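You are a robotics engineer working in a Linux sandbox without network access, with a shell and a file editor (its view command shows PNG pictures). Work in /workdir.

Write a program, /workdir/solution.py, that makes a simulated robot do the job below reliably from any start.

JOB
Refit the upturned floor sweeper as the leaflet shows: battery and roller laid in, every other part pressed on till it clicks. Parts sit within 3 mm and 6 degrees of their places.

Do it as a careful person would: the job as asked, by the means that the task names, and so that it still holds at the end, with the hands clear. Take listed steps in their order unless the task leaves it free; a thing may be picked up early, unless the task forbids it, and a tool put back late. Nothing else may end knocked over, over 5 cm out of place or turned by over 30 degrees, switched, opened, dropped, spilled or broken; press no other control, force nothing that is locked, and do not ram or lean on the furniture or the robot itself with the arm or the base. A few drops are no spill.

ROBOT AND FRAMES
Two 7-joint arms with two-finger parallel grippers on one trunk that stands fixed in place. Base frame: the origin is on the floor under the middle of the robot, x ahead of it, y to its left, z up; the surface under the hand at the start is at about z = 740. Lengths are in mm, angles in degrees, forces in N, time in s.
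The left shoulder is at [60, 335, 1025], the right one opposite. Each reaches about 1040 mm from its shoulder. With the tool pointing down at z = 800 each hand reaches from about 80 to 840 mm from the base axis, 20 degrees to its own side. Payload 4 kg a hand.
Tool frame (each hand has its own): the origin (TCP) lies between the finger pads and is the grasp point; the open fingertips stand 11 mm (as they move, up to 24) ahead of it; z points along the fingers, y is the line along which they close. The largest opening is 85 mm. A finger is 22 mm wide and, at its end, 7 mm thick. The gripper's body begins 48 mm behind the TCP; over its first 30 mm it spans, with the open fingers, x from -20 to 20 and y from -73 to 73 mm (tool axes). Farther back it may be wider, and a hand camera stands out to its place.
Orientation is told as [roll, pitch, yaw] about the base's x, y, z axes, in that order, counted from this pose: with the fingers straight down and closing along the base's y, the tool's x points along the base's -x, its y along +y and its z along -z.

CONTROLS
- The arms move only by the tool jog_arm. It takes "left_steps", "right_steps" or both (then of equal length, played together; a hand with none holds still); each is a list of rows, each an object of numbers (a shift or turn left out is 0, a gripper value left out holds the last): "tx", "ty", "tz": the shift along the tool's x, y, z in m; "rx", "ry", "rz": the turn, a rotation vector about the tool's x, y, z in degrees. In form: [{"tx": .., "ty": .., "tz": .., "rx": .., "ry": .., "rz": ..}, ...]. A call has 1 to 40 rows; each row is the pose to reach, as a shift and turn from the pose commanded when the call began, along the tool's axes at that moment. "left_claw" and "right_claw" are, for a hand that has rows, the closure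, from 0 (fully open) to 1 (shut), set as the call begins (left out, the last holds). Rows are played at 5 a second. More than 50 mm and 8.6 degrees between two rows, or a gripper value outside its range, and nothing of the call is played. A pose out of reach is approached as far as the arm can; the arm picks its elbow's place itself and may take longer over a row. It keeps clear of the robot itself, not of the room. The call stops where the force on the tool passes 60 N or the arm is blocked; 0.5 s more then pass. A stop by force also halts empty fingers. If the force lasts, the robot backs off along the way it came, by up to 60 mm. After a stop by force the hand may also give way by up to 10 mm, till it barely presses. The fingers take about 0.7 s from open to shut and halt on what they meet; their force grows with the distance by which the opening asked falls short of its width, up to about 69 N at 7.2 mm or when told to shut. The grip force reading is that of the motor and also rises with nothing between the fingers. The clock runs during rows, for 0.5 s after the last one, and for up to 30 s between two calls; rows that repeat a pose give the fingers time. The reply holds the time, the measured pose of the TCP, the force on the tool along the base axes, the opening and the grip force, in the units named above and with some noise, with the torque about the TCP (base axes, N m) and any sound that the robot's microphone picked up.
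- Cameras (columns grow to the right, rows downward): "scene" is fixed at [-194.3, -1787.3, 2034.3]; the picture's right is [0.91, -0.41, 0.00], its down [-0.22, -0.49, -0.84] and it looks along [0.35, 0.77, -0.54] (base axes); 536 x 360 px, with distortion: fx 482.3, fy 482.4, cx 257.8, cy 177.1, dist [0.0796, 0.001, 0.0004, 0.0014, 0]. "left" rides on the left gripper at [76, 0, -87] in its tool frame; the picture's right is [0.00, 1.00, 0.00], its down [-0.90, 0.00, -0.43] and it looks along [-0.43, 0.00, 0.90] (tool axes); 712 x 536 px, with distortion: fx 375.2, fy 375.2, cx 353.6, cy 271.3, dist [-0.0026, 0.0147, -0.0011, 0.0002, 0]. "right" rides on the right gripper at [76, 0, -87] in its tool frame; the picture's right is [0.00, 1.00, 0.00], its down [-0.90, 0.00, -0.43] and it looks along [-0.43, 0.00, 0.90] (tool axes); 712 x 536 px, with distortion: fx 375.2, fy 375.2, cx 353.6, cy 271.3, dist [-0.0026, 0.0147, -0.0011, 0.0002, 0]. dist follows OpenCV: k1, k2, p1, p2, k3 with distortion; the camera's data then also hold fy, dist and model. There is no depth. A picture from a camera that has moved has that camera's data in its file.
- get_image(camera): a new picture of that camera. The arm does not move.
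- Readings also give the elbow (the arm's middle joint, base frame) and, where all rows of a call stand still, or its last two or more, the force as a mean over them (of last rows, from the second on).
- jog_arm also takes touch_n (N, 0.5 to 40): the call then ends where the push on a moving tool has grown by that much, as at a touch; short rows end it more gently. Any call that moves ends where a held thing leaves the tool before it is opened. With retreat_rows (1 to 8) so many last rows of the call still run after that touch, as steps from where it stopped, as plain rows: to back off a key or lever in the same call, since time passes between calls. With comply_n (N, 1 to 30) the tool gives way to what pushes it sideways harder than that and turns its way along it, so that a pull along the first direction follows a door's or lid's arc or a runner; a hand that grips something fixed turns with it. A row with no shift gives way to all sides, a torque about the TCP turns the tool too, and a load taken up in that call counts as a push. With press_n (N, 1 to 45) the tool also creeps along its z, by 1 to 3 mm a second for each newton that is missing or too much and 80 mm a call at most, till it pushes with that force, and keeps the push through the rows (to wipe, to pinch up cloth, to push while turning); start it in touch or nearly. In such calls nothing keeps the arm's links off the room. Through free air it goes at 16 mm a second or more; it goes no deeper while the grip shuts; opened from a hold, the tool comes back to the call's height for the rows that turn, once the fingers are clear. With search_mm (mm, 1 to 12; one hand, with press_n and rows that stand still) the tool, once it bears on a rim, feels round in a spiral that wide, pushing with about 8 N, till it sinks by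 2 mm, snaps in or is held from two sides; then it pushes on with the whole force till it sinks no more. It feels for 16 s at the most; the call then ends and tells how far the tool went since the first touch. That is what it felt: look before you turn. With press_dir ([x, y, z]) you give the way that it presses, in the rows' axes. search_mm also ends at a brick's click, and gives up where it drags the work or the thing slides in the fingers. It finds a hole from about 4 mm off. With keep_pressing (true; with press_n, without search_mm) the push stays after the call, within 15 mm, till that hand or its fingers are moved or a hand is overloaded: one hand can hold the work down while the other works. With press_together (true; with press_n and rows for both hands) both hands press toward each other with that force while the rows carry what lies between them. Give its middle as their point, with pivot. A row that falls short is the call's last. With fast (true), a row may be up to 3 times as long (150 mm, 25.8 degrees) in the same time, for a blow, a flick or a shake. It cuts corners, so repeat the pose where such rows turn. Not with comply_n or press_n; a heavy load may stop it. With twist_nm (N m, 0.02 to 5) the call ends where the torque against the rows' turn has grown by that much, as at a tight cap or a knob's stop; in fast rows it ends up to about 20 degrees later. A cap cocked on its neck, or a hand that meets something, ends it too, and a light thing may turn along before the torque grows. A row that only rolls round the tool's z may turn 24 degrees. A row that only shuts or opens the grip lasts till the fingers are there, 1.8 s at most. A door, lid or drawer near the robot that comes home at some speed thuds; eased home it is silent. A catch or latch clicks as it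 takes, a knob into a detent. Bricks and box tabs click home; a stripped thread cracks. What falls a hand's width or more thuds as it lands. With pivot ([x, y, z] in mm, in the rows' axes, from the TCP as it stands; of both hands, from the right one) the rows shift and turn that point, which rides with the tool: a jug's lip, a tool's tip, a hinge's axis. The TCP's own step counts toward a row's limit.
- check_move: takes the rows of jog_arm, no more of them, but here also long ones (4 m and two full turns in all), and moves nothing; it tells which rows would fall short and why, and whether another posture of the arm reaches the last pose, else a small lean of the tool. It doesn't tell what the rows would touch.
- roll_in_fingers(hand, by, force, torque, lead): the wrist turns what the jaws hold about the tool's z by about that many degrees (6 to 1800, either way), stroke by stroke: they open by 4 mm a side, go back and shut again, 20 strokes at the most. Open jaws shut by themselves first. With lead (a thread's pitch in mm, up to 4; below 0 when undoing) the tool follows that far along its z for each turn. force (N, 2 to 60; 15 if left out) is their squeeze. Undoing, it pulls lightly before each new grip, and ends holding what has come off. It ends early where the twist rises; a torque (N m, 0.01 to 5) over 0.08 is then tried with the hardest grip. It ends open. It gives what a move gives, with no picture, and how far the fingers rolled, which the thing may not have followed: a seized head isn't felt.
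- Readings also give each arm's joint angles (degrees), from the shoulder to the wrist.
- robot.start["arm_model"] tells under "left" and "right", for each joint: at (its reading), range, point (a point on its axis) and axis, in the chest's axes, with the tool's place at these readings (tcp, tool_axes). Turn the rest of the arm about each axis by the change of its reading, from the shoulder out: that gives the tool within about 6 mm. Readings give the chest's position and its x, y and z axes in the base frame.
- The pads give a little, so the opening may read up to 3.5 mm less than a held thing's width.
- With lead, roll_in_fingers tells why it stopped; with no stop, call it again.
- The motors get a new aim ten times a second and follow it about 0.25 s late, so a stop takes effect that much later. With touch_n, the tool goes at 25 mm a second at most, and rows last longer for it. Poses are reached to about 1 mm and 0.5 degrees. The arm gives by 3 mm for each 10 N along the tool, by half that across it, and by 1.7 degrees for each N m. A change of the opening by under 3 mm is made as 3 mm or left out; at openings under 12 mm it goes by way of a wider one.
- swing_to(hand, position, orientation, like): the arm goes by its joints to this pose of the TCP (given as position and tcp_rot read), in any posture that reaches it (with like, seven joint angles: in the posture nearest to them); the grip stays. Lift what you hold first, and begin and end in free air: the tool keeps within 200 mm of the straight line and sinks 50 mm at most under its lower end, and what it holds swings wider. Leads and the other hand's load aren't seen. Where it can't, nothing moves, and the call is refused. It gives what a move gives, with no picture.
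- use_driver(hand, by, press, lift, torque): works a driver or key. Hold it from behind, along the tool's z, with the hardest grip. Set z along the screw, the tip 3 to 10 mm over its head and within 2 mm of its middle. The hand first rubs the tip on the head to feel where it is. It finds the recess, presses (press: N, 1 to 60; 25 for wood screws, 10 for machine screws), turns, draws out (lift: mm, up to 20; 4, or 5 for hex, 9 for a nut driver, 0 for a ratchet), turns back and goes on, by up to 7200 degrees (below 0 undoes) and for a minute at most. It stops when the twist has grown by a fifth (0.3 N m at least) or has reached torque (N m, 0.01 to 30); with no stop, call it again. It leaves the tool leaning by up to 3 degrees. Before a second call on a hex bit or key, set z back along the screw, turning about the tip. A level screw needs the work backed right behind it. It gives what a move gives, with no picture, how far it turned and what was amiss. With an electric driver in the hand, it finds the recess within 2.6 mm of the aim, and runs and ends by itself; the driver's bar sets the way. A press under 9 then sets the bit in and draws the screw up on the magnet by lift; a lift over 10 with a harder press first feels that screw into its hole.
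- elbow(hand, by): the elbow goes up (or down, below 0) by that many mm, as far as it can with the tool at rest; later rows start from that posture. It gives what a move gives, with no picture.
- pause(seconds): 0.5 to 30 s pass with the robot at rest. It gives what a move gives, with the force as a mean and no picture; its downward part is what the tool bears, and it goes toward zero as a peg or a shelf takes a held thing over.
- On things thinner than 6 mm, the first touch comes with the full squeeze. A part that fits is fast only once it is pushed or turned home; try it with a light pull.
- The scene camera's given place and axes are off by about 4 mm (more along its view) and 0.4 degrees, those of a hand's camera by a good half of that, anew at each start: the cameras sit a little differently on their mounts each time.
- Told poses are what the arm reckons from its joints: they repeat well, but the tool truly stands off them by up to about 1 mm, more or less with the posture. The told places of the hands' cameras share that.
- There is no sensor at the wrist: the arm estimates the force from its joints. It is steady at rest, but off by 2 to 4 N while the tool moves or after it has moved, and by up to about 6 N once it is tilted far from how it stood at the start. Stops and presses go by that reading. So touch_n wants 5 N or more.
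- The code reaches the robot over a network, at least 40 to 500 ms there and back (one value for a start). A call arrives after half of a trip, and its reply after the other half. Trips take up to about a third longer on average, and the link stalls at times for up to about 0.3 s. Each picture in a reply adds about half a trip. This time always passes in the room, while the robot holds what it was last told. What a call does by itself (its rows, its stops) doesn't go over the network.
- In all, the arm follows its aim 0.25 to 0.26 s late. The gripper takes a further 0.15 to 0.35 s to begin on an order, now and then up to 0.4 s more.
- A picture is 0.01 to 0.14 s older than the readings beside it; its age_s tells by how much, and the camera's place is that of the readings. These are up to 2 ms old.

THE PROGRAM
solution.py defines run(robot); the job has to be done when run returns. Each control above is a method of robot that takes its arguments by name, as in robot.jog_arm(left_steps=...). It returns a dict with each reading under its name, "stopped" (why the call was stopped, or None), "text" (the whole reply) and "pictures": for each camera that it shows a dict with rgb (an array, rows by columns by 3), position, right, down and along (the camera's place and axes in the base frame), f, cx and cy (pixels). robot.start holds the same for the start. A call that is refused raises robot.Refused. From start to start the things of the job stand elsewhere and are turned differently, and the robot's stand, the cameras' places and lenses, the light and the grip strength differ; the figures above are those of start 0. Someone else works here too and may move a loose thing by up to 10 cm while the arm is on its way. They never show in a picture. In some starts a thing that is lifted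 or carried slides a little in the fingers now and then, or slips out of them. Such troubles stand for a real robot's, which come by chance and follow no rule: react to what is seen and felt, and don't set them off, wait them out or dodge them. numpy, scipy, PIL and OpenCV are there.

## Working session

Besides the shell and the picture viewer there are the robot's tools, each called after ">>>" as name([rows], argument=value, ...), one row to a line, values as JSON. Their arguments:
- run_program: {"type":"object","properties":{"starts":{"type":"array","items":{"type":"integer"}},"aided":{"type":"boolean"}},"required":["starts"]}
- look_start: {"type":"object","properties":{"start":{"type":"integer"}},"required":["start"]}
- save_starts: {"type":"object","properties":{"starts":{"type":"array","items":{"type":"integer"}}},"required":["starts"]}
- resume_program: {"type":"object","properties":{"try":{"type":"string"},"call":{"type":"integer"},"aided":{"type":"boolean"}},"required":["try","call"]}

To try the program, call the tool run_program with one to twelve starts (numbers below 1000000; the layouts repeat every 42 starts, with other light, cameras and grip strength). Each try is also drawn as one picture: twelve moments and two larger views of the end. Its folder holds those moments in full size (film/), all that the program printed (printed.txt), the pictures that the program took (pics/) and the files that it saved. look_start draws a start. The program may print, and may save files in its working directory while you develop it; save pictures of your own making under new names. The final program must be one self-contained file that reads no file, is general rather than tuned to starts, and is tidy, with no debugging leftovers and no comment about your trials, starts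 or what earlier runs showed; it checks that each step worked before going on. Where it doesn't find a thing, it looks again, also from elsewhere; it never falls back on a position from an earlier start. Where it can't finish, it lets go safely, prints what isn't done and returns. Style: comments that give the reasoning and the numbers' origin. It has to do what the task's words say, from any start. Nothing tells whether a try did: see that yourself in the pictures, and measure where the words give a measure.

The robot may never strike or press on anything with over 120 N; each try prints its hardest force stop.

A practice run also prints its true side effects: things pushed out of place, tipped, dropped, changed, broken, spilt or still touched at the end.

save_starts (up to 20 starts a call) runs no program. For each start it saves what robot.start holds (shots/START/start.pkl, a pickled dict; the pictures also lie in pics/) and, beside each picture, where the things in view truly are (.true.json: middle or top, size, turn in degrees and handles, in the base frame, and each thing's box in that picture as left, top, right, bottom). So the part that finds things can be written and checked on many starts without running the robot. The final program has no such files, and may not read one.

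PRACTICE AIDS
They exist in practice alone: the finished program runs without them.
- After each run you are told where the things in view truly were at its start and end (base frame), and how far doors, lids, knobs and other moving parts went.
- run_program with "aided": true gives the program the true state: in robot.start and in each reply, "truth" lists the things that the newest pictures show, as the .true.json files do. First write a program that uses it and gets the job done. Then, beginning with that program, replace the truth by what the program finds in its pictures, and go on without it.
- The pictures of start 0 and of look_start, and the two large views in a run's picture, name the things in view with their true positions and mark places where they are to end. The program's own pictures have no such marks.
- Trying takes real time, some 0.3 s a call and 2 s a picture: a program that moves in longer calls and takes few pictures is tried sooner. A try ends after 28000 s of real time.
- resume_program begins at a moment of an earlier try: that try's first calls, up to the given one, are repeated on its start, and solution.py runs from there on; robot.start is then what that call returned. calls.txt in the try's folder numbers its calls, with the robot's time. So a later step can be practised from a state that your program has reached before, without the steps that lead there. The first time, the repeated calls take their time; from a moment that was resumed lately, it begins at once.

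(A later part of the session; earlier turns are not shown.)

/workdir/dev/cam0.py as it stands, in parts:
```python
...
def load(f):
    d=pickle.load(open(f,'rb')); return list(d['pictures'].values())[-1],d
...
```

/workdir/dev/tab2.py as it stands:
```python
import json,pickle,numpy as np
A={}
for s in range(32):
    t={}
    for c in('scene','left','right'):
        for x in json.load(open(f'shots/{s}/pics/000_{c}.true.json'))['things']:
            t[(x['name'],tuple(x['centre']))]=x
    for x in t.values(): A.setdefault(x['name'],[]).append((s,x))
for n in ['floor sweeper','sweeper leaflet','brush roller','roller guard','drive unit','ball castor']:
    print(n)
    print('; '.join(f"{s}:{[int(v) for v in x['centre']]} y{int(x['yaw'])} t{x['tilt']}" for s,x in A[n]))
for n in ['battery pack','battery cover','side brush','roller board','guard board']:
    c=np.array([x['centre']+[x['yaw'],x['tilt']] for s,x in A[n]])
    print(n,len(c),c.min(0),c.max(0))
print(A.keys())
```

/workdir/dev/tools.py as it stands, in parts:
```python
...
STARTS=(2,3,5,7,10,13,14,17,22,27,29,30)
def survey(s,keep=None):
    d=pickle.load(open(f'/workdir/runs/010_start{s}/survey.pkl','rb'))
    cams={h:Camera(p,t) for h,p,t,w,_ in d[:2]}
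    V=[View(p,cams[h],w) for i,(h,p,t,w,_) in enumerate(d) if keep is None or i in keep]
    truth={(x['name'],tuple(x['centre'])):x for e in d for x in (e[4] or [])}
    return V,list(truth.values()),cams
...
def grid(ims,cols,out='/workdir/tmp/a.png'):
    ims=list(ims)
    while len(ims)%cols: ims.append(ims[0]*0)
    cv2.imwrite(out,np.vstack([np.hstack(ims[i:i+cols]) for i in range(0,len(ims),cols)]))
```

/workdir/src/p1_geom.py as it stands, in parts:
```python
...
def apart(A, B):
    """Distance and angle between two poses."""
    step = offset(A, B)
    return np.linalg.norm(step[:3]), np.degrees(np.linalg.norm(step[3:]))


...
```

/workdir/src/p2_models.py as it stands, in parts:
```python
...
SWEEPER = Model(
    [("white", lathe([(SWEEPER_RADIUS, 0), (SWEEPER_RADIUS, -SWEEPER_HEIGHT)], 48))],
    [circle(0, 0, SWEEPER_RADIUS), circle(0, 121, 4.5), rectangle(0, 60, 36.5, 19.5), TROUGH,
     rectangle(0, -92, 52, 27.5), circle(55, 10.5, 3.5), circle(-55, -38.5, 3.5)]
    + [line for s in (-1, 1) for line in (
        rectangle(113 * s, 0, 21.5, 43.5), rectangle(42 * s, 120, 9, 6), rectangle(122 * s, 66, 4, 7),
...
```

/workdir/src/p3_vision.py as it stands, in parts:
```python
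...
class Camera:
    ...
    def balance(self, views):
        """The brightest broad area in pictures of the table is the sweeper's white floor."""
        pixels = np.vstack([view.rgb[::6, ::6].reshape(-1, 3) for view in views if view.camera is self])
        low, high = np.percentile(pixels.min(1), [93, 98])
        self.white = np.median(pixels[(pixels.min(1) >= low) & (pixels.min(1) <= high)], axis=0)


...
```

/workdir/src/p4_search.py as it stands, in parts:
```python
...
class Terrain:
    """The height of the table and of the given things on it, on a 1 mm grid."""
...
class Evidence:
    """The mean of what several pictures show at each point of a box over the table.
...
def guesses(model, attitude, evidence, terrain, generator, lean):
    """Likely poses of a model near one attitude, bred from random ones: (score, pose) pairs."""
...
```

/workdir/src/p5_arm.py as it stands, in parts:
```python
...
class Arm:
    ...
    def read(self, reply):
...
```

```bash
cd /workdir && cat src/p4_search.py src/p5_arm.py && cat dev/tools.py dev/t9.py dev/t12.py dev/x2.py
```

```text
# ----------------------------------------------------------------------------
# The table's relief, and the search for a thing on it in any pose.
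# ----------------------------------------------------------------------------
def disk(radius):
    return cv2.getStructuringElement(cv2.MORPH_ELLIPSE, (2 * radius + 1,) * 2)


class Terrain:
    """The height of the table and of the given things on it, on a 1 mm grid."""

    CORNER, SHAPE = np.array([100, -900]), (1100, 1800)

    def __init__(self, things=()):
        self.height = np.full(self.SHAPE, TABLE, np.float32)
        self.grown = {}
        for model, T in sorted(things, key=lambda thing: thing[0] is not SWEEPER):
            for hull in model.hulls:
                self.add(ConvexHull(apply(T, hull.points[hull.vertices])))
            for outline, depth in WELLS if model is SWEEPER else ():
                corners = 16 * (apply(T, outline)[:, :2] - self.CORNER)[:, ::-1]
                cv2.fillPoly(self.height, [corners.round().astype(np.int32)], T[2, 3] - depth, shift=4)

    def add(self, hull):
        low = (hull.min_bound[:2] - self.CORNER).astype(int).clip(0, self.SHAPE)
        high = (hull.max_bound[:2] - self.CORNER + 2).astype(int).clip(0, self.SHAPE)
        if (high <= low).any():
            return
        x, y = np.ogrid[low[0]:high[0], low[1]:high[1]]
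        inside = np.zeros(high - low, np.uint8)
        outline = cv2.convexHull((16 * (hull.points[:, :2] - self.CORNER - low))[:, ::-1].round().astype(np.int32))
        cv2.fillConvexPoly(inside, outline, 1, shift=4)
        top = np.full(high - low, hull.max_bound[2])
        for a, b, c, d in np.unique(hull.equations[hull.equations[:, 2] > 0.1].round(4), axis=0):
            top = np.minimum(top, -(a * (x + self.CORNER[0]) + b * (y + self.CORNER[1]) + d) / c)
        patch = self.height[low[0]:high[0], low[1]:high[1]]
        np.maximum(patch, top, out=patch, where=inside > 0)

    def under(self, points, radius=0):
        """The greatest height within the radius of each point."""
        if radius not in self.grown:
            self.grown[radius] = cv2.dilate(self.height, disk(radius))
        x, y = ((points[..., k] - (self.CORNER[k] - 0.5)).astype(int).clip(0, self.SHAPE[k] - 1) for k in (0, 1))
        return self.grown[radius][x, y]


SPREAD, PIXELS = 1.4, 420  # a plan view reaches 54 degrees from straight down, at 2.5 mm a pixel from 380 mm


def plan_view(view):
    """A picture's features as a camera in its place would see them looking straight down.

    The channels are a weight and, times that, the edges' strength as a vector at twice
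    their direction's angle, and the chances of the colours.
    """
    def rays(count):
        u = (np.arange(count) + 0.5) * 2 * SPREAD / count - SPREAD
        return np.dstack([*np.meshgrid(u, u, indexing="ij"), -np.ones((count, count))])

    def resized(image, count):
        return cv2.resize(np.float32(image), (count, count),
                          interpolation=cv2.INTER_AREA if count < len(image) else cv2.INTER_LINEAR)

    coarse = rays(140)
    points = view.frame[:3, 3] + 300 * coarse.reshape(-1, 3)
    seen = cv2.erode(view.sees(points).reshape(140, 140).astype(np.uint8), disk(1))
    weight = resized(seen / (coarse ** 2).sum(2) ** 2, PIXELS)  # slanting sights count less
    rgb = sample(view.rgb, resized(view.pixels(points).reshape(140, 140, 2), 2 * PIXELS))
    slopes, brightness = slopes_of(rgb)
    doubled = -((slopes[..., 3:] + 1j * slopes[..., :3]) ** 2).sum(2)
    contrast = (np.sqrt(abs(doubled)) - 1.5 * view.grain).clip(0) / brightness
    edges = doubled / (abs(doubled) + 1e-12) * contrast / (contrast + 0.02)
    channels = np.dstack([np.ones_like(weight), resized(np.dstack([edges.real, edges.imag]), PIXELS),
                          colour_chances(resized(rgb, PIXELS), view.camera.white)])
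    return np.float32(channels * weight[..., None])


class Evidence:
    """The mean of what several pictures show at each point of a box over the table.

    Where a surface really is, the pictures agree; above and below it they blur each other.
    """

    STEP = np.float32([3, 3, 6])

    def __init__(self, views, low, high):
        self.views, self.low = views, np.float32(low)
        self.shape = ((np.array(high) - low) / self.STEP).astype(int) + 1
        sums = np.zeros((self.shape[2], *self.shape[:2], 3 + len(COLOURS)), np.float32)
        for view in views:
            plan, eye = plan_view(view), view.frame[:3, 3]
            for layer, z in zip(sums, low[2] + self.STEP[2] * np.arange(self.shape[2])):
                scale = PIXELS / 2 / SPREAD / max(eye[2] - z, 20)
                x, y = (self.low[:2] - eye[:2]) * scale + PIXELS / 2 - 0.5
                layer += cv2.warpAffine(plan, np.array([[self.STEP[1] * scale, 0, y], [0, self.STEP[0] * scale, x]]),
                                        layer.shape[1::-1], flags=cv2.INTER_LINEAR | cv2.WARP_INVERSE_MAP)
        self.means = (sums[..., 1:] / (sums[..., :1] + 0.2)).transpose(3, 1, 2, 0).copy()
        self.edges, self.colours = self.means[0] + 1j * self.means[1], self.means[2:]

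    def cells(self, points):
        x, y, z = (((points[..., k] - self.low[k]) / self.STEP[k] + 0.5).astype(np.int32).clip(0, self.shape[k] - 1)
                   for k in range(3))
        return (x * self.shape[1] + y) * self.shape[2] + z


class Template:
    """What a model in one attitude looks like from above: edges, colours, and a rim without them."""

    def __init__(self, model, attitude, generator, ceiling):
        self.frame = attitude @ shift(*-model.middle)
        self.foot = apply(self.frame, model.corners)[:, 2].min()
        eye = 5000 * attitude[2, :3]
        count = int(np.clip(model.radius / 2, 35, 90))

        def some(index, points):
            index = index[apply(self.frame, points[index])[:, 2] < self.foot + ceiling]
            return generator.choice(index, count, replace=len(index) < count)

        edges = model.seen_edges(eye)
        steps = model.steps @ attitude[:3, :3].T
        edges = some(edges[abs(unit(steps[edges])[:, 2]) < 0.95], model.points)
        patches = some(model.seen_patches(eye), model.patches)
        rim = np.repeat(model.points[edges], 12, 0)
        rim += 6 * unit(generator.normal(size=rim.shape) * (1, 1, 0)) @ attitude[:3, :3]
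        rim = rim[some(np.flatnonzero(~model.hides(rim - eye, eye, 4.0)), rim)]
        nearest = np.linalg.norm(rim[:, None] - model.patches[patches], axis=2).argmin(1)
        self.points = np.float32(apply(self.frame, np.vstack([model.points[edges], model.patches[patches], rim])))
        self.turns = np.exp(-2j * np.arctan2(steps[edges, 1], steps[edges, 0])).astype(np.complex64)
        colours = np.array([COLOURS.index(colour) for colour in model.patch_colours[patches]])
        self.colours, self.count = np.r_[colours, colours[nearest]], count

    def poses(self, states):
        """A state is a place, a lean (a rotation vector about x and y) and a yaw."""
        lean = Rotation.from_rotvec(states[:, 3:] * (1, 1, 0)) * Rotation.from_rotvec(states[:, 3:] * Z)
        return np.float32(lean.as_matrix()), np.float32(states[:, :3])

    def scores(self, states, evidence):
        rotations, places = self.poses(states)
        cells = evidence.cells((rotations.reshape(-1, 3) @ self.points.T).reshape(len(states), 3, -1).swapaxes(1, 2)
                               + places[:, None])
        edges = (evidence.edges.take(cells[:, :self.count]) @ self.turns * np.exp(-2j * states[:, 5])).real
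        colours = evidence.colours.take(cells[:, self.count:] + self.colours * evidence.edges.size)
        return (2 * edges + colours @ np.repeat([1.0, -0.6], self.count)) / self.count


def guesses(model, attitude, evidence, terrain, generator, lean):
    """Likely poses of a model near one attitude, bred from random ones: (score, pose) pairs."""
    template = Template(model, attitude, generator, evidence.shape[2] * evidence.STEP[2] - 10)
    count = 20000
    states = generator.normal(size=(count, 6)) * (0, 0, 3, lean, lean, 0)
    states[:, 5] = generator.uniform(-np.pi, np.pi, count)
    # Each first guess lays one of the model's patches on a spot that has the model's main colour.
    chance = evidence.colours[np.bincount(template.colours).argmax()].max(2).astype(float) ** 3 + 1e-6
    spots = np.transpose(np.unravel_index(generator.choice(chance.size, count, p=chance.ravel() / chance.sum()), chance.shape))
    spots = evidence.low[:2] + spots * evidence.STEP[:2]
    patches = template.points[template.count + generator.integers(template.count, size=count)]
    states[:, :2] = spots - np.einsum("nij,nj->ni", template.poses(states)[0], patches)[:, :2]
    ground = np.where(generator.random(count) < 0.5, terrain.under(states, 12), terrain.under(spots))
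    sunk = -model.corners[:, 2].min() * (lean > 0 and attitude[2, 2] > 0.99)  # a peg may stand in a hole
    states[:, 2] += ground - template.foot - max(sunk, 0) * generator.integers(2, size=count)
    twist = min(8 / model.radius, 0.3)
    for size in (1.0, 0.8, 0.6, 0.4, 0.3, 0.2, None):
        scores = template.scores(states, evidence)
        order = np.argsort(-scores)[:4000]
        # Only the best of each place and yaw lives on, which keeps the guesses varied.
        niches = np.round(states[order][:, [0, 1, 5]] / (30, 30, 0.5)) @ (1, 1e2, 1e4)
        order = order[np.sort(np.unique(niches, return_index=True)[1])[:120 if size else 12]]
        states = states[order]
        if size:
            children = np.repeat(states, 24, 0)
            children += size * generator.normal(size=children.shape) * (6, 6, 5, *[twist * (lean > 0)] * 2, twist)
            states = np.vstack([states, children])
    return [(score, pose(place, rotation) @ template.frame)
            for score, rotation, place in zip(scores[order], *template.poses(states))]


# ----------------------------------------------------------------------------
# One arm: what it can reach, and its moves.
# ----------------------------------------------------------------------------
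class Trouble(Exception):
    """A step did not go as planned."""


def lean(axis):
    """The tool pointing along the axis, with no spin."""
    return swing(-Z, axis) @ DOWN


def spin(T):
    """The tool's yaw once it is swung back to point straight down."""
    return heading((swing(T[:3, 2], -Z) @ T @ DOWN)[:3, 0])


def between(A, B, spun, step=40.0):
    """Poses from A to B, within a row's limits (50 mm, 8.6 degrees), spinning by `spun`."""
    turned = abs(spun) + 1.3 * angle(A[:3, 2], B[:3, 2])
    count = int(np.ceil(max(1, apart(A, B)[0] / step, turned / 7.5)))
    return [shift(*(A + t * (B - A))[:3, 3]) @ lean((A + t * (B - A))[:3, 2]) @ turn(-Z, spin(A) + t * spun)
            for t in np.arange(1, count + 1) / count]


def straight(A, B, step=40.0):
    return between(A, B, wrap(spin(B) - spin(A)), step)


class Arm:
    def __init__(self, robot, side):
        self.robot, self.side, self.sign = robot, side, 1 if side == "left" else -1
        model = robot.start["arm_model"][side]
        shoulder, elbow, wrist = np.array(model["point"])[1::2]
        self.shoulder = shoulder + robot.start["chest position"]
        self.upper, self.fore, self.hand = np.linalg.norm(np.diff([shoulder, elbow, wrist, model["tcp"]], axis=0), axis=1)
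        self.limits = np.array(model["range"])[:, 1]
        self.read(robot.start)
        self.camera = Camera(robot.start["pictures"][side], self.tool)
        self.aim = self.tool

    def read(self, reply):
        def reading(name):
            return np.array(reply[f"{self.side}_{name}"], float)

        turned = Rotation.from_euler("xyz", reading("tcp_rot"), degrees=True).as_matrix()
        self.tool = pose(reading("position"), turned) @ DOWN
        self.width, self.force, self.elbow = float(reading("width")), reading("contact_force"), reading("elbow")
        self.roll = reading("joint angles")[[4, 6]].sum()
        self.reply = reply

    def posture(self, tools):
        """For tool poses: the least angle left to a joint's limit, and the wrist's roll.

        Left to itself the arm holds its elbow 5 to 35 degrees outward of straight up, so only
        those postures count. The roll is the sum of joints 5 and 7.
        """
        reach = tools[:, :3, 3] - self.hand * tools[:, :3, 2] - self.shoulder
        span, line = np.linalg.norm(reach, axis=1, keepdims=True), unit(reach)
        foot = (self.upper ** 2 - self.fore ** 2 + span ** 2) / (2 * span)
        height = np.sqrt((self.upper ** 2 - foot ** 2).clip(1e-6))
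        up = unit(Z - line[:, 2:] * line)
        out = np.radians([5, 20, 35])[:, None, None]
        elbow = foot * line + height * (np.cos(out) * up + np.sin(out) * self.sign * np.cross(up, line))
        fore = unit(reach - elbow)
        hinge = unit(np.cross(elbow, fore))
        wrist = np.stack([np.cross(hinge, fore), hinge, fore], 2) @ (tools[:, :3, :3] * (-1, -1, 1))
        j4, j6 = np.degrees(np.arccos(np.clip([(unit(elbow) * fore).sum(2), wrist[..., 2, 2]], -1, 1)))
        j5 = self.sign * np.degrees(np.arctan2(wrist[..., 1, 2], wrist[..., 0, 2]))
        j7 = self.sign * np.degrees(np.arctan2(wrist[..., 2, 1], -wrist[..., 2, 0]))
        # The elbow is kept 15 degrees bent, and the wrist off its straight and its folded-back postures.
        margin = np.min([self.limits[3] - j4, j4 - 15, self.limits[5] - j6, j6, 125 - abs(j5),
                         self.limits[6] - abs(j7)], axis=0) - [[5], [0], [5]]
        best = margin.argmax(0), np.arange(len(tools))
        return margin[best], (j5 + j7)[best]

    def spin_to(self, target):
        """The spin that leads to the target without running the last joint into its stop."""
        wanted = self.sign * (self.roll - self.posture(target[None])[1][0])
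        return wanted + wrap(spin(target) - spin(self.tool) - wanted)

    def rows(self, path):
        """Rows for a path. They count from the measured pose, so the arm's steady error cancels."""
        axes = self.aim[:3, :3]
        steps = [np.r_[s[:3] @ axes / 1000, np.degrees(s[3:] @ axes)] for s in (offset(self.tool, T) for T in path)]
        return [dict(zip(("tx", "ty", "tz", "rx", "ry", "rz"), map(float, step))) for step in steps]

    def jog(self, path, width=None, **options):
        """Play a path, with the fingers set to a width. False if something stopped it."""
        if width is not None:
            options[f"{self.side}_claw"] = float(np.clip(1 - width / OPENING, 0, 1))
        if "press_dir" in options:
            options["press_dir"] = [float(v) for v in options["press_dir"] @ self.aim[:3, :3]]
        while path:
            # A call takes 40 rows, and a row's turn has to stay under a half turn.
            count = len(list(itertools.takewhile(lambda T: apart(self.tool, T)[1] < 165, path[:40])))
            rows, self.aim = self.rows(path[:count]), nudged(self.aim, offset(self.tool, path[count - 1]))
            self.read(self.robot.jog_arm(**{f"{self.side}_steps": rows}, **options))
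            gap = apart(self.tool, path[count - 1])
            short = gap[0] > 12 or gap[1] > 4
            if short or self.reply["stopped"] or "press_n" in options or any("arm can" in key for key in self.reply):
                self.aim = self.tool  # the robot has dropped its aim, too
            if self.reply["stopped"] or (short and "press_n" not in options):
                return False
            path = path[count:]
        return True

    def look(self):
        picture = self.robot.get_image(camera=self.side)["pictures"][self.side]
        view = View(picture, self.camera, self.width)
        self.tool = view.tool  # newer than the last reading, and the arm has settled meanwhile
        return view
import glob,pickle,time,sys,json
for _f in sorted(glob.glob('/workdir/src/p*.py')): exec(compile(open(_f).read(),_f,'exec'))
np.set_printoptions(precision=2,suppress=True,linewidth=160)
def tool_of(d,h): return pose(d[h+'_position'],Rotation.from_euler('xyz',d[h+'_tcp_rot'],degrees=True).as_matrix())@DOWN
STARTS=(2,3,5,7,10,13,14,17,22,27,29,30)
def survey(s,keep=None):
    d=pickle.load(open(f'/workdir/runs/010_start{s}/survey.pkl','rb'))
    cams={h:Camera(p,t) for h,p,t,w,_ in d[:2]}
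    V=[View(p,cams[h],w) for i,(h,p,t,w,_) in enumerate(d) if keep is None or i in keep]
    truth={(x['name'],tuple(x['centre'])):x for e in d for x in (e[4] or [])}
    return V,list(truth.values()),cams
def desc(T): return f"{T[:3,3]} rpy {Rotation.from_matrix(T[:3,:3]).as_euler('xyz',degrees=True)}"
def overlay(model,T,v,blockers=(),size=420,gamma=.7,pad=1.1,match=True):
    c=v.pixels(apply(T,model.middle[None]))[0]; dist=np.linalg.norm(apply(T,model.middle)-v.frame[:3,3])
    r=model.radius*pad*v.focal[0]/dist+6; k=size/2/r
    A=np.array([[k,0,size/2-k*c[0]],[0,k,size/2-k*c[1]]])
    im=cv2.warpAffine((255*v.rgb[...,::-1]**gamma).astype(np.uint8),A,(size,size),flags=cv2.INTER_CUBIC)
    for o in outlines(model,T,[v],blockers):
        o.match(T,2.5); px=v.pixels(apply(T,o.points))*k+A[:,2]
        for p,s,g in zip(px,o.strength,o.gap):
            col=(0,255,0) if s>.4 and abs(g)<.7 else (0,220,255) if s>.4 and abs(g)<1.5 else (0,0,255)
            cv2.circle(im,tuple(int(x) for x in p*16),16,col,-1,cv2.LINE_AA,4)
    return im
def grid(ims,cols,out='/workdir/tmp/a.png'):
    ims=list(ims)
    while len(ims)%cols: ims.append(ims[0]*0)
    cv2.imwrite(out,np.vstack([np.hstack(ims[i:i+cols]) for i in range(0,len(ims),cols)]))
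exec(open('/workdir/dev/tools.py').read())
M={'battery pack':BATTERY,'battery cover':COVER,'brush roller':ROLLER,'roller guard':GUARD,'drive unit':DRIVE,'ball castor':CASTOR,'side brush':BRUSH,'roller board':BOARD,'guard board':BOARD}
ref={}
for s in STARTS:
    V,truth,cams=survey(s)
    t=[x for x in truth if x['name']=='floor sweeper'][0]
    t0=time.time()
    S=calibrate(SWEEPER,shift(*t['centre'][:2],810)@turn(Z,t['yaw']),V,stiffness(30,30,.5,.2,.2,10))
    print(s,'sweeper',S[:3,3]-t['centre'],round(edge_support(SWEEPER,S,V)[0],2),[offset(np.eye(4),c.error)*[1,1,1,57,57,57] for c in cams.values()],round(time.time()-t0,1))
    out=[('floor sweeper',S)]; line=''
    for x in truth:
        if x['name'] not in M: continue
        m=M[x['name']]; c=np.array(x['centre'])
        W=sorted([v for v in V if v.sees(c[None],[(SWEEPER,S)])[0]],key=lambda v:np.linalg.norm(v.frame[:3,3]-c))[:5]
        if x['tilt']==0: Rs=[turn(Z,x['yaw'])]
        else: Rs=[turn(Z,x['yaw']+k)@turn(a,sg*x['tilt']) for k in(range(0,360,15) if m in(CASTOR,DRIVE) else(0,180)) for a in((Y,) if m in(CASTOR,DRIVE) else(X,Y)) for sg in(1,)]
        r=[]
        for R in Rs:
            T=fit(m,shift(*c)@R@shift(*-m.middle),W,stiffness(3,3,3,5,5,5),reaches=(5,4,3,2.5,2,2),blockers=[(SWEEPER,S)]); r.append((edge_support(m,T,W,[(SWEEPER,S)])[0],T))
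        sc,T=max(r,key=lambda a:a[0]); out.append((x['name'],T)); line+=f" {x['name'].split()[1][:4]} {sc:.2f}/{np.linalg.norm(apply(T,m.middle)-c):.1f}"
    print('   ',line)
    ref[s]=(out,{h:c.error for h,c in cams.items()},truth)
pickle.dump(ref,open('tmp/ref.pkl','wb'))
exec(open('/workdir/dev/tools.py').read())
V,truth,cams=survey(int(sys.argv[1]))
for c in cams.values(): c.balance(V)
t=time.time(); E=Evidence(V,(300,-720,734),(1020,720,824)); print(time.time()-t,E.shape)
pal=np.array([[255,80,0],[200,220,0],[0,130,255],[255,0,255],[255,255,255],[70,110,140],[0,80,0]])
ims=[]
for k in(1,5,13):
    ims.append(np.einsum('cxy,ck->xyk',E.colours[...,k],pal).clip(0,255).astype(np.uint8)[::-1,::-1])
    e=E.edges[...,k]; ims.append(cv2.cvtColor(np.dstack([(np.angle(e)%(2*np.pi))*90/np.pi,0*abs(e)+255,(abs(e)*400).clip(0,255)]).astype(np.uint8),cv2.COLOR_HSV2BGR)[::-1,::-1])
grid([cv2.resize(i,None,fx=1.6,fy=1.6) for i in ims],2)

import pickle
def run(robot):
    arms=[Arm(robot,s) for s in("left","right")]
    out=[]
    def go(a,x,y,yaw,z=1040):
        T=shift(x,a.sign*y,z)@turn(Z,a.sign*yaw)@DOWN
        ok=a.jog(between(a.tool,T,a.spin_to(T)))
        print(a.side,ok,np.round(apart(a.tool,T),2),np.round(apart(a.tool,a.aim),2),a.reply['time'],a.reply[a.side+'_joint angles'],[k for k in a.reply if 'arm can' in k])
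    def pic(a):
        r=robot.get_image(camera=a.side); out.append((a.side,r['pictures'][a.side],a.tool,a.width,r.get('truth')))
    for a in arms: out.append((a.side,robot.start['pictures'][a.side],a.tool,a.width,robot.start.get('truth')))
    for a in arms: go(a,470,400,20); pic(a)
    for a in arms:
        for p in [(610,300,15),(560,450,90),(560,130,90),(520,60,180),(540,150,270),(540,330,180)]:
            go(a,*p); pic(a)
        go(a,380,480,90,1080)
    pickle.dump(out,open('survey.pkl','wb'))
```

View /workdir/start0/pics/000_left.png

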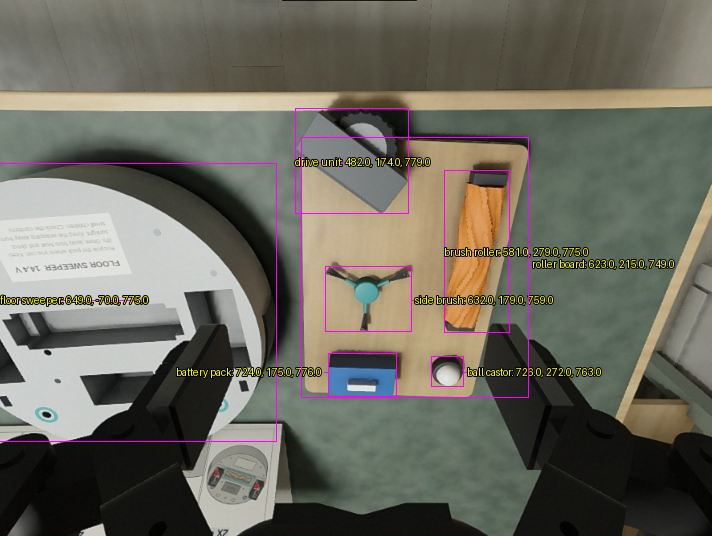

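```bash
cd /workdir && cat > dev/t13.py <<'EOF'
exec(open('/workdir/dev/tools.py').read())
V,truth,cams=survey(13)
for t in truth: print({k:v for k,v in t.items() if k not in('box',)})
grid([cv2.resize((255*v.rgb[...,::-1]).astype(np.uint8),None,fx=.55,fy=.55,interpolation=cv2.INTER_AREA) for v in V],4)
EOF
python dev/t13.py | cut -c1-220 | head -40; python dev/tab2.py 2>/dev/null | head -70
```

```text
{'name': 'floor sweeper', 'centre': [535.0, -15.0, 775.0], 'size': [300.0, 300.0, 70.0], 'yaw': -90.0, 'tilt': 0, 'foot_top_z': [740.0, 810.0]}
{'name': 'battery pack', 'centre': [621.0, 228.0, 776.0], 'size': [72.0, 38.0, 36.0], 'yaw': -91.0, 'tilt': 0, 'foot_top_z': [758.0, 794.0]}
{'name': 'brush roller', 'centre': [363.0, 466.0, 757.0], 'size': [158.0, 33.0, 33.0], 'yaw': -142.0, 'tilt': 30, 'foot_top_z': [734.0, 779.0]}
{'name': 'battery cover', 'centre': [627.0, -275.0, 761.0], 'size': [86.0, 50.0, 19.0], 'yaw': -86.0, 'tilt': 0, 'foot_top_z': [752.0, 771.0]}
{'name': 'roller guard', 'centre': [492.0, -386.0, 759.0], 'size': [170.0, 57.0, 16.0], 'yaw': 4.0, 'tilt': 0, 'foot_top_z': [751.0, 767.0]}
{'name': 'drive unit', 'centre': [374.0, 258.0, 779.0], 'size': [42.0, 86.0, 61.0], 'yaw': 147.0, 'tilt': 90, 'foot_top_z': [758.0, 800.0]}
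{'name': 'side brush', 'centre': [528.0, 230.0, 759.0], 'size': [82.0, 71.0, 23.0], 'yaw': -91.0, 'tilt': 0, 'foot_top_z': [748.0, 771.0]}
{'name': 'drive unit', 'centre': [644.0, -387.0, 779.0], 'size': [42.0, 86.0, 61.0], 'yaw': -59.0, 'tilt': 90, 'foot_top_z': [758.0, 800.0]}
{'name': 'side brush', 'centre': [536.0, -281.0, 759.0], 'size': [82.0, 71.0, 23.0], 'yaw': -86.0, 'tilt': 0, 'foot_top_z': [748.0, 771.0]}
{'name': 'ball castor', 'centre': [586.0, 423.0, 757.0], 'size': [34.0, 34.0, 38.0], 'yaw': 101.0, 'tilt': 136, 'foot_top_z': [728.0, 786.0]}
{'name': 'guard board', 'centre': [528.0, -321.0, 749.0], 'size': [200.0, 290.0, 18.0], 'yaw': -86.0, 'tilt': 0, 'foot_top_z': [740.0, 758.0]}
{'name': 'roller board', 'centre': [518.0, 265.0, 749.0], 'size': [200.0, 290.0, 18.0], 'yaw': -91.0, 'tilt': 0, 'foot_top_z': [740.0, 758.0]}
{'name': 'sweeper leaflet', 'centre': [837.0, -6.0, 873.0], 'size': [420.0, 193.0, 265.0], 'yaw': -94.0, 'tilt': 0, 'foot_top_z': [740.0, 1005.0]}
floor sweeper
0:[649, -70, 775] y-86 t0; 1:[517, 21, 775] y100 t0; 2:[584, -14, 775] y-93 t0; 3:[572, -23, 775] y-92 t0; 4:[513, 3, 775] y-92 t0; 5:[614, 9, 775] y-90 t0; 6:[499, 25, 775] y177 t0; 7:[610, -34, 775] y-91 t0; 8:[607, 109, 775] y-94 t0; 9:[641, 8, 775] y-87 t0; 10:[535, 56, 775] y-89 t0; 11:[604, -53, 775] y-90 t0; 12:[522, 12, 775] y-94 t0; 13:[535, -15, 775] y-90 t0; 14:[593, 102, 775] y-88 t0; 15:[508, 10, 775] y-90 t0; 16:[563, 20, 775] y-87 t0; 17:[573, -80, 775] y-92 t0; 18:[615, -85, 775] y-90 t0; 19:[540, -40, 775] y-95 t0; 20:[542, 13, 775] y-89 t0; 21:[585, -39, 775] y-84 t0; 22:[543, 110, 775] y-90 t0; 23:[509, 80, 775] y-91 t0; 24:[579, 15, 775] y-91 t0; 25:[535, -30, 775] y-90 t0; 26:[552, 48, 775] y-92 t0; 27:[546, -17, 775] y-88 t0; 28:[569, -26, 775] y-88 t0; 29:[664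, -29, 775] y94 t0; 30:[573, 18, 775] y-89 t0; 31:[576, -39, 775] y-91 t0
sweeper leaflet
1:[831, 50, 873] y-97 t0; 4:[844, 27, 873] y-97 t0; 10:[842, 138, 873] y-101 t0; 12:[834, -11, 873] y-87 t0; 15:[815, -2, 873] y-84 t0; 17:[850, -14, 873] y-92 t0; 20:[835, 116, 873] y-86 t0; 22:[841, 215, 873] y-97 t0; 23:[809, 8, 873] y-92 t0; 25:[842, 18, 873] y-81 t0; 26:[847, -18, 873] y-89 t0; 27:[846, -49, 873] y-88 t0; 28:[846, -40, 873] y-93 t0
brush roller
0:[581, 279, 775] y-3 t0; 1:[479, 383, 775] y-1 t0; 2:[488, 480, 757] y174 t30; 3:[487, 361, 774] y-103 t15; 4:[615, 546, 757] y141 t180; 5:[551, 453, 757] y179 t150; 6:[419, 380, 775] y76 t0; 7:[617, 362, 775] y174 t0; 8:[557, 456, 775] y172 t0; 9:[575, 416, 775] y-177 t0; 10:[488, 460, 775] y40 t0; 11:[524, 331, 775] y2 t0; 12:[531, 422, 773] y-56 t16; 13:[363, 466, 757] y-142 t30; 14:[508, 594, 757] y-171 t120; 15:[466, 416, 773] y113 t15; 16:[562, 422, 772] y58 t14; 17:[539, 276, 775] y-7 t0; 18:[481, 270, 775] y-116 t0; 19:[519, 330, 775] y-137 t0; 20:[450, 518, 757] y178 t30; 21:[525, 307, 775] y2 t0; 22:[523, 465, 775] y1 t0; 23:[532, 440, 775] y-43 t0; 24:[512, 361, 775] y3 t0; 25:[476, 375, 772] y-90 t13; 26:[451, 468, 774] y-118 t17; 27:[544, 377, 772] y-84 t13; 28:[400, 365, 773] y-74 t15; 29:[868, 348, 757] y-88 t90; 30:[555, 554, 757] y-5 t60; 31:[481, 301, 775] y-1 t0
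roller guard
0:[582, -416, 759] y-3 t0; 1:[564, -385, 756] y-27 t13; 2:[547, -374, 759] y-3 t0; 3:[514, -383, 759] y6 t0; 4:[478, -341, 759] y-2 t0; 5:[555, -329, 759] y0 t0; 6:[498, -321, 759] y-2 t0; 7:[540, -425, 759] y137 t13; 8:[526, -237, 759] y-3 t0; 9:[613, -337, 759] y2 t0; 10:[399, -329, 755] y94 t13; 11:[534, -431, 756] y-17 t17; 12:[445, -383, 754] y-39 t16; 13:[492, -386, 759] y4 t0; 14:[543, -280, 757] y152 t14; 15:[550, -378, 758] y160 t16; 16:[504, -340, 759] y-2 t0; 17:[563, -426, 759] y-1 t0; 18:[553, -442, 759] y2 t0; 19:[416, -416, 759] y-74 t0; 20:[502, -331, 759] y-2 t0; 21:[536, -391, 759] y2 t0; 22:[512, -235, 759] y0 t0; 23:[541, -326, 757] y-18 t16; 24:[546, -318, 759] y1 t0; 25:[486, -376, 759] y1 t0; 26:[483, -291, 759] y0 t0; 27:[494, -386, 759] y3 t0; 28:[497, -393, 759] y2 t0; 29:[575, -377, 759] y-6 t0; 30:[633, -385, 755] y-22 t14; 31:[487, -391, 759] y-1 t0
drive unit
0:[482, 174, 779] y-161 t90; 0:[706, -453, 779] y-110 t90; 1:[417, 287, 788] y-1 t0; 1:[450, -211, 779] y-30 t90; 2:[439, 261, 779] y139 t90; 2:[487, -268, 788] y-3 t0; 3:[399, 223, 779] y80 t90; 3:[431, -279, 779] y-88 t90; 4:[389, 299, 779] y149 t90; 4:[415, -238, 779] y127 t90; 5:[473, 283, 779] y93 t90; 5:[466, -231, 779] y115 t90; 6:[405, 236, 779] y173 t90; 6:[417, -246, 779] y163 t90; 7:[519, 264, 779] y102 t90; 7:[490, -290, 779] y-176 t90; 8:[429, 345, 779] y123 t90; 8:[662, -257, 779] y-62 t90; 9:[514, 341, 779] y87 t90; 9:[744, -331, 779] y-135 t90; 10:[392, 300, 779] y144 t90; 10:[426, -181, 788] y-2 t0; 11:[469, 223, 779] y-64 t90; 11:[702, -394, 779] y-48 t90; 12:[416, 275, 788] y2 t0; 12:[663, -365, 779] y-54 t90; 13:[374, 258, 779] y147 t90; 13:[644, -387, 779] y-59 t90; 14:[451, 324, 779] y-129 t90; 14:[464, -131, 779] y-25 t90; 15:[423, 291, 779] y-95 t90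; 15:[419, -243, 779] y80 t90; 16:[395, 284, 779] y-145 t90; 16:[443, -236, 788] y-2 t0; 17:[445, 198, 779] y139 t90; 17:[473, -333, 779] y-154 t90; 18:[462, 121, 779] y-90 t90; 18:[462, -331, 779] y-138 t90; 19:[408, 210, 779] y-88 t90; 19:[633, -410, 779] y-40 t90; 20:[391, 314, 779] y-149 t90; 20:[441, -226, 788] y-2 t0; 21:[438, 191, 779] y-118 t90; 21:[438, -304, 779] y122 t90; 22:[390, 321, 779] y-131 t90; 22:[415, -153, 779] y171 t90; 23:[401, 303, 779] y-21 t90; 23:[421, -184, 788] y3 t0; 24:[423, 265, 779] y163 t90; 24:[480, -217, 788] y1 t0; 25:[397, 177, 779] y-148 t90; 25:[432, -293, 779] y104 t90; 26:[394, 296, 779] y-120 t90; 26:[396, -194, 779] y-141 t90; 27:[375, 378, 774] y92 t74; 27:[424, -288, 788] y3 t0; 28:[390, 204, 779] y-113 t90; 28:[410, -275, 779] y-128 t90; 29:[625, 336, 779] y73 t90; 29:[525, -286, 779] y163 t90; 30:[465, 257, 779] y-101 t90; 30:[486, -319, 779] y45 t90; 31:[420, 205, 788] y-1 t0; 31:[438, -284, 779] y169 t90
ball castor
0:[726, 272, 763] y-93 t0; 1:[731, 389, 757] y102 t136; 2:[796, 326, 757] y74 t136; 3:[681, 421, 757] y-107 t136; 4:[636, 371, 763] y-96 t0; 5:[671, 363, 763] y-88 t0; 6:[630, 372, 763] y-90 t0; 7:[736, 360, 762] y38 t5; 8:[675, 455, 763] y-94 t0; 9:[744, 352, 763] y-100 t0; 10:[606, 439, 763] y-87 t0; 11:[669, 337, 763] y-88 t0; 12:[617, 380, 763] y-88 t0; 13:[586, 423, 757] y101 t136; 14:[668, 483, 763] y-87 t0; 15:[714, 415, 757] y-77 t136; 16:[639, 361, 763] y-97 t0; 17:[687, 311, 755] y95 t45; 18:[797, 268, 757] y119 t136; 19:[619, 305, 763] y-89 t0; 20:[683, 366, 755] y21 t45; 21:[744, 413, 757] y-7 t136; 22:[687, 514, 759] y-118 t0; 23:[672, 526, 757] y110 t136; 24:[667, 480, 757] y137 t136; 25:[597, 433, 757] y126 t136; 26:[613, 434, 763] y-87 t0; 27:[606, 330, 763] y-88 t0; 28:[550, 431, 757] y-76 t136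; 29:[730, 322, 763] y-90 t0; 30:[698, 358, 763] y-101 t0; 31:[496, 354, 755] y-173 t45
battery pack 32 [ 613.  161.  776. -101.    0.] [733. 389. 776. -85.   0.]
battery cover 32 [ 623. -335.  749.  -96.    0.] [ 751. -130.  761.  173.    0.]
side brush 64 [ 520. -338.  759. -101.    0.] [660. 382. 759. -84.   0.]
roller board 32 [ 508.  208.  749. -101.    0.] [635. 417. 749. -85.   0.]
guard board 32 [ 520. -378.  749.  -96.    0.] [ 651. -170.  749.  -84.    0.]
dict_keys(['floor sweeper', 'battery pack', 'brush roller', 'battery cover', 'roller guard', 'drive unit', 'side brush', 'ball castor', 'roller board', 'guard board', 'sweeper leaflet'])
```

```bash
cd /workdir && python - <<'EOF'
import re
s=open('src/p4_search.py').read()
s=s.replace("    sunk = -model.corners[:, 2].min() * (lean > 0 and attitude[2, 2] > 0.99)  # a peg may stand in a hole\n","    sunk = -model.corners[:, 2].min() * (lean > 0 and attitude[2, 2] > 0.99)  # a peg may stand in a hole\n")
open('src/p4_search.py','w').write(s)
EOF
sed -i "s/T=fit(m,shift(\*c)@R/T=fit(m,shift(*c)@R/" dev/t9.py && time python dev/t9.py 2>&1 | tail -24
cat > dev/t14.py <<'EOF'
exec(open('/workdir/dev/tools.py').read())
ref=pickle.load(open('tmp/ref.pkl','rb'))
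gen=np.random.default_rng(0)
for s in STARTS[:int(sys.argv[1])]:
    V,truth,cams=survey(s)
    for c in cams.values(): c.balance(V)
    E=Evidence(V,(260,-720,734),(1020,720,830))
    R=dict(ref[s][0])
    t=time.time()
    g=guesses(SWEEPER,np.eye(4),E,Terrain(),gen,0)
    print(s,round(time.time()-t,2),[(round(float(sc),2),np.round(apart(T,R['floor sweeper'])).tolist()) for sc,T in g[:5]])
EOF
python dev/t14.py 12
```

```text
2 sweeper [-0.67  0.2  34.91] 0.83 [array([-1.19,  1.65,  0.86, -0.13, -0.29,  0.1 ]), array([ 1.05, -0.28, -2.36, -0.37, -0.04,  0.25])] 0.4
     pack 0.80/1.0 roll 0.78/0.5 cove 0.74/0.8 guar 0.80/1.2 unit 0.73/0.3 brus 0.74/1.6 unit 0.70/0.5 brus 0.73/1.9 cast 0.62/0.9 boar 0.85/0.8 boar 0.82/1.3
3 sweeper [-0.19  0.45 35.33] 0.83 [array([ 0.17,  0.91, -2.09,  0.24, -0.  ,  0.34]), array([ 0.99,  1.2 , -0.6 , -0.12,  0.02, -0.09])] 0.4
     pack 0.73/1.1 roll 0.68/1.6 cove 0.80/1.2 guar 0.84/1.8 unit 0.72/2.0 brus 0.72/2.5 unit 0.74/1.5 brus 0.77/2.2 cast 0.58/2.0 boar 0.83/1.2 boar 0.80/1.7
5 sweeper [-0.46 -0.44 34.96] 0.86 [array([ 0.25,  0.45,  1.85, -0.01,  0.01, -0.33]), array([ 0.61,  1.53,  3.98, -0.03,  0.  , -0.16])] 0.4
     pack 0.79/0.9 roll 0.74/0.6 cove 0.78/0.4 guar 0.86/1.2 unit 0.73/0.9 brus 0.72/1.3 unit 0.74/0.8 brus 0.77/0.9 cast 0.72/1.4 boar 0.86/0.4 boar 0.81/0.7
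7 sweeper [ 0.31  0.96 34.82] 0.78 [array([-0.1 ,  0.64, -1.41,  0.12,  0.  , -0.05]), array([ 2.  ,  2.43, -0.33,  0.09,  0.  ,  0.01])] 0.4
     pack 0.69/2.4 roll 0.72/2.8 cove 0.77/1.4 guar 0.83/1.0 unit 0.68/2.3 brus 0.65/1.6 unit 0.75/1.3 brus 0.74/1.5 cast 0.65/3.2 boar 0.63/1.9 boar 0.65/0.4
10 sweeper [ 0.32  0.44 35.07] 0.85 [array([ 0.88,  1.51,  3.35, -0.27,  0.01,  0.07]), array([ 0.88,  1.8 , -2.27, -0.46,  0.03, -0.07])] 0.4
     pack 0.78/1.0 roll 0.77/0.9 cove 0.81/0.9 guar 0.81/1.6 unit 0.71/0.6 brus 0.72/1.5 unit 0.78/1.1 brus 0.77/0.6 cast 0.76/0.9 boar 0.78/0.1 boar 0.86/1.0
13 sweeper [-0.66  0.34 35.28] 0.76 [array([-1.26, -0.85, -0.16, -0.16, -0.  ,  0.11]), array([ 0.59,  0.45, -1.63, -0.23,  0.01,  0.  ])] 0.4
     pack 0.72/1.6 roll 0.70/1.3 cove 0.73/1.3 guar 0.77/1.9 unit 0.75/0.7 brus 0.72/1.3 unit 0.66/2.9 brus 0.67/2.4 cast 0.60/0.6 boar 0.72/1.2 boar 0.84/0.4
14 sweeper [-0.4  -0.06 35.08] 0.84 [array([-0.03,  1.54,  0.24, -0.05,  0.23,  0.11]), array([ 0.68, -1.04,  2.  ,  0.22,  0.24,  0.15])] 0.4
     pack 0.74/0.7 roll 0.73/0.3 cove 0.76/0.8 guar 0.80/1.6 unit 0.74/0.5 brus 0.73/1.6 unit 0.72/0.8 brus 0.71/1.0 cast 0.69/0.7 boar 0.75/0.3 boar 0.77/0.9
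17 sweeper [-0.95  0.3  35.11] 0.79 [array([ 1.05,  0.05,  2.06,  0.16,  0.14, -0.2 ]), array([ 2.46, -0.28, -1.78,  0.06,  0.11, -0.13])] 0.4
     pack 0.71/2.1 roll 0.72/2.8 cove 0.76/1.5 guar 0.85/0.7 unit 0.65/1.9 brus 0.68/1.6 unit 0.72/1.0 brus 0.75/2.0 cast 0.50/1.8 boar 0.77/2.1 boar 0.75/1.0
22 sweeper [ 0.2   0.8  35.28] 0.84 [array([ 2.49, -0.24, -1.56, -0.01, -0.21, -0.05]), array([-0.89,  0.45,  1.06,  0.03,  0.15, -0.04])] 0.4
     pack 0.76/1.0 roll 0.75/1.3 cove 0.79/1.6 guar 0.85/1.3 unit 0.70/0.6 brus 0.76/0.9 unit 0.72/0.8 brus 0.75/1.1 cast 0.59/0.5 boar 0.80/0.7 boar 0.82/1.7
27 sweeper [-0.19  0.27 34.91] 0.82 [array([-3.48,  1.97,  1.43, -0.3 ,  0.33, -0.13]), array([ 0.85,  0.93, -0.26,  0.12, -0.11,  0.09])] 0.4
     pack 0.73/1.6 roll 0.71/0.6 cove 0.79/1.2 guar 0.86/1.3 unit 0.66/0.9 brus 0.75/1.2 unit 0.77/0.8 brus 0.77/1.1 cast 0.68/1.2 boar 0.86/0.5 boar 0.80/1.0
29 sweeper [ 0.41  0.12 34.63] 0.8 [array([ 1.41,  0.29, -2.42, -0.36,  0.26, -0.12]), array([ 0.3 ,  1.82, -1.15, -0.12, -0.08, -0.25])] 0.4
     pack 0.77/1.5 roll 0.66/1.0 cove 0.71/2.3 guar 0.80/1.5 unit 0.73/1.7 brus 0.68/1.6 unit 0.72/1.5 brus 0.72/1.9 cast 0.71/1.1 boar 0.79/1.0 boar 0.81/0.8
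30 sweeper [-0.03  0.05 34.8 ] 0.83 [array([-0.81,  2.2 , -3.48, -0.15,  0.14, -0.18]), array([ 1.22,  2.44,  0.64, -0.13,  0.12, -0.1 ])] 0.4
     pack 0.71/1.2 roll 0.74/0.9 cove 0.74/0.5 guar 0.76/1.3 unit 0.72/0.6 brus 0.72/0.7 unit 0.63/1.2 brus 0.71/1.4 cast 0.74/1.0 boar 0.73/0.8 boar 0.79/0.8
real	0m34.448s
user	0m34.181s
sys	0m0.578s
Traceback (most recent call last):
  File "/workdir/dev/t14.py", line 10, in <module>
    g=guesses(SWEEPER,np.eye(4),E,Terrain(),gen,0)
  File "/workdir/src/p4_search.py", line 149, in guesses
    template = Template(model, attitude, generator, evidence.shape[2] * evidence.STEP[2] - 10)
  File "/workdir/src/p4_search.py", line 126, in __init__
    rim = rim[some(np.flatnonzero(~model.hides(rim - eye, eye, 4.0)), rim)]
              ~~~~^^^^^^^^^^^^^^^^^^^^^^^^^^^^^^^^^^^^^^^^^^^^^^^^^^^^^^^^
  File "/workdir/src/p4_search.py", line 118, in some
    return generator.choice(index, count, replace=len(index) < count)
           ~~~~~~~~~~~~~~~~^^^^^^^^^^^^^^^^^^^^^^^^^^^^^^^^^^^^^^^^^^
  File "numpy/random/_generator.pyx", line 869, in numpy.random._generator.Generator.choice
ValueError: a cannot be empty unless no samples are taken
```

```bash
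cd /workdir && sed -i 's/        eye = 5000 \* attitude\[2, :3\]/        eye = 1e5 * attitude[2, :3]/; s/model.hides(rim - eye, eye, 4.0)/model.hides(rim - eye \/ 300, eye, 4.0)/' src/p4_search.py && python dev/t14.py 12
```

```text
2 0.27 [(1.55, [6.0, 0.0]), (1.45, [6.0, 0.0]), (1.39, [4.0, 1.0]), (1.35, [5.0, 1.0]), (1.24, [2.0, 179.0])]
3 0.22 [(1.64, [4.0, 0.0]), (1.07, [6.0, 180.0]), (1.02, [4.0, 163.0]), (1.0, [6.0, 113.0]), (0.98, [3.0, 13.0])]
5 0.21 [(1.48, [4.0, 1.0]), (1.47, [4.0, 0.0]), (1.19, [2.0, 91.0]), (1.18, [1.0, 178.0]), (1.15, [2.0, 178.0])]
7 0.23 [(1.6, [4.0, 1.0]), (1.21, [7.0, 2.0]), (1.1, [2.0, 179.0]), (1.07, [6.0, 177.0]), (1.06, [3.0, 16.0])]
10 0.22 [(1.34, [5.0, 1.0]), (0.96, [4.0, 14.0]), (0.95, [7.0, 129.0]), (0.93, [7.0, 148.0]), (0.93, [6.0, 53.0])]
13 0.21 [(1.72, [3.0, 0.0]), (1.7, [2.0, 0.0]), (1.23, [6.0, 13.0]), (1.23, [6.0, 11.0]), (1.17, [5.0, 163.0])]
14 0.21 [(1.27, [7.0, 1.0]), (1.12, [6.0, 1.0]), (1.09, [4.0, 180.0]), (1.07, [3.0, 91.0]), (1.07, [4.0, 179.0])]
17 0.22 [(1.44, [1.0, 0.0]), (1.09, [6.0, 179.0]), (1.01, [6.0, 3.0]), (1.01, [3.0, 9.0]), (0.93, [9.0, 179.0])]
22 0.22 [(1.66, [1.0, 0.0]), (1.08, [5.0, 178.0]), (1.06, [2.0, 29.0]), (1.05, [2.0, 10.0]), (0.97, [6.0, 1.0])]
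27 0.23 [(1.54, [3.0, 1.0]), (1.51, [4.0, 0.0]), (1.18, [4.0, 180.0]), (1.18, [5.0, 180.0]), (1.08, [4.0, 86.0])]
29 0.23 [(1.5, [6.0, 1.0]), (1.13, [4.0, 8.0]), (1.09, [4.0, 27.0]), (1.06, [4.0, 180.0]), (1.06, [6.0, 91.0])]
30 0.23 [(1.63, [7.0, 0.0]), (1.44, [10.0, 0.0]), (1.13, [7.0, 179.0]), (1.11, [3.0, 12.0]), (1.06, [11.0, 175.0])]
```

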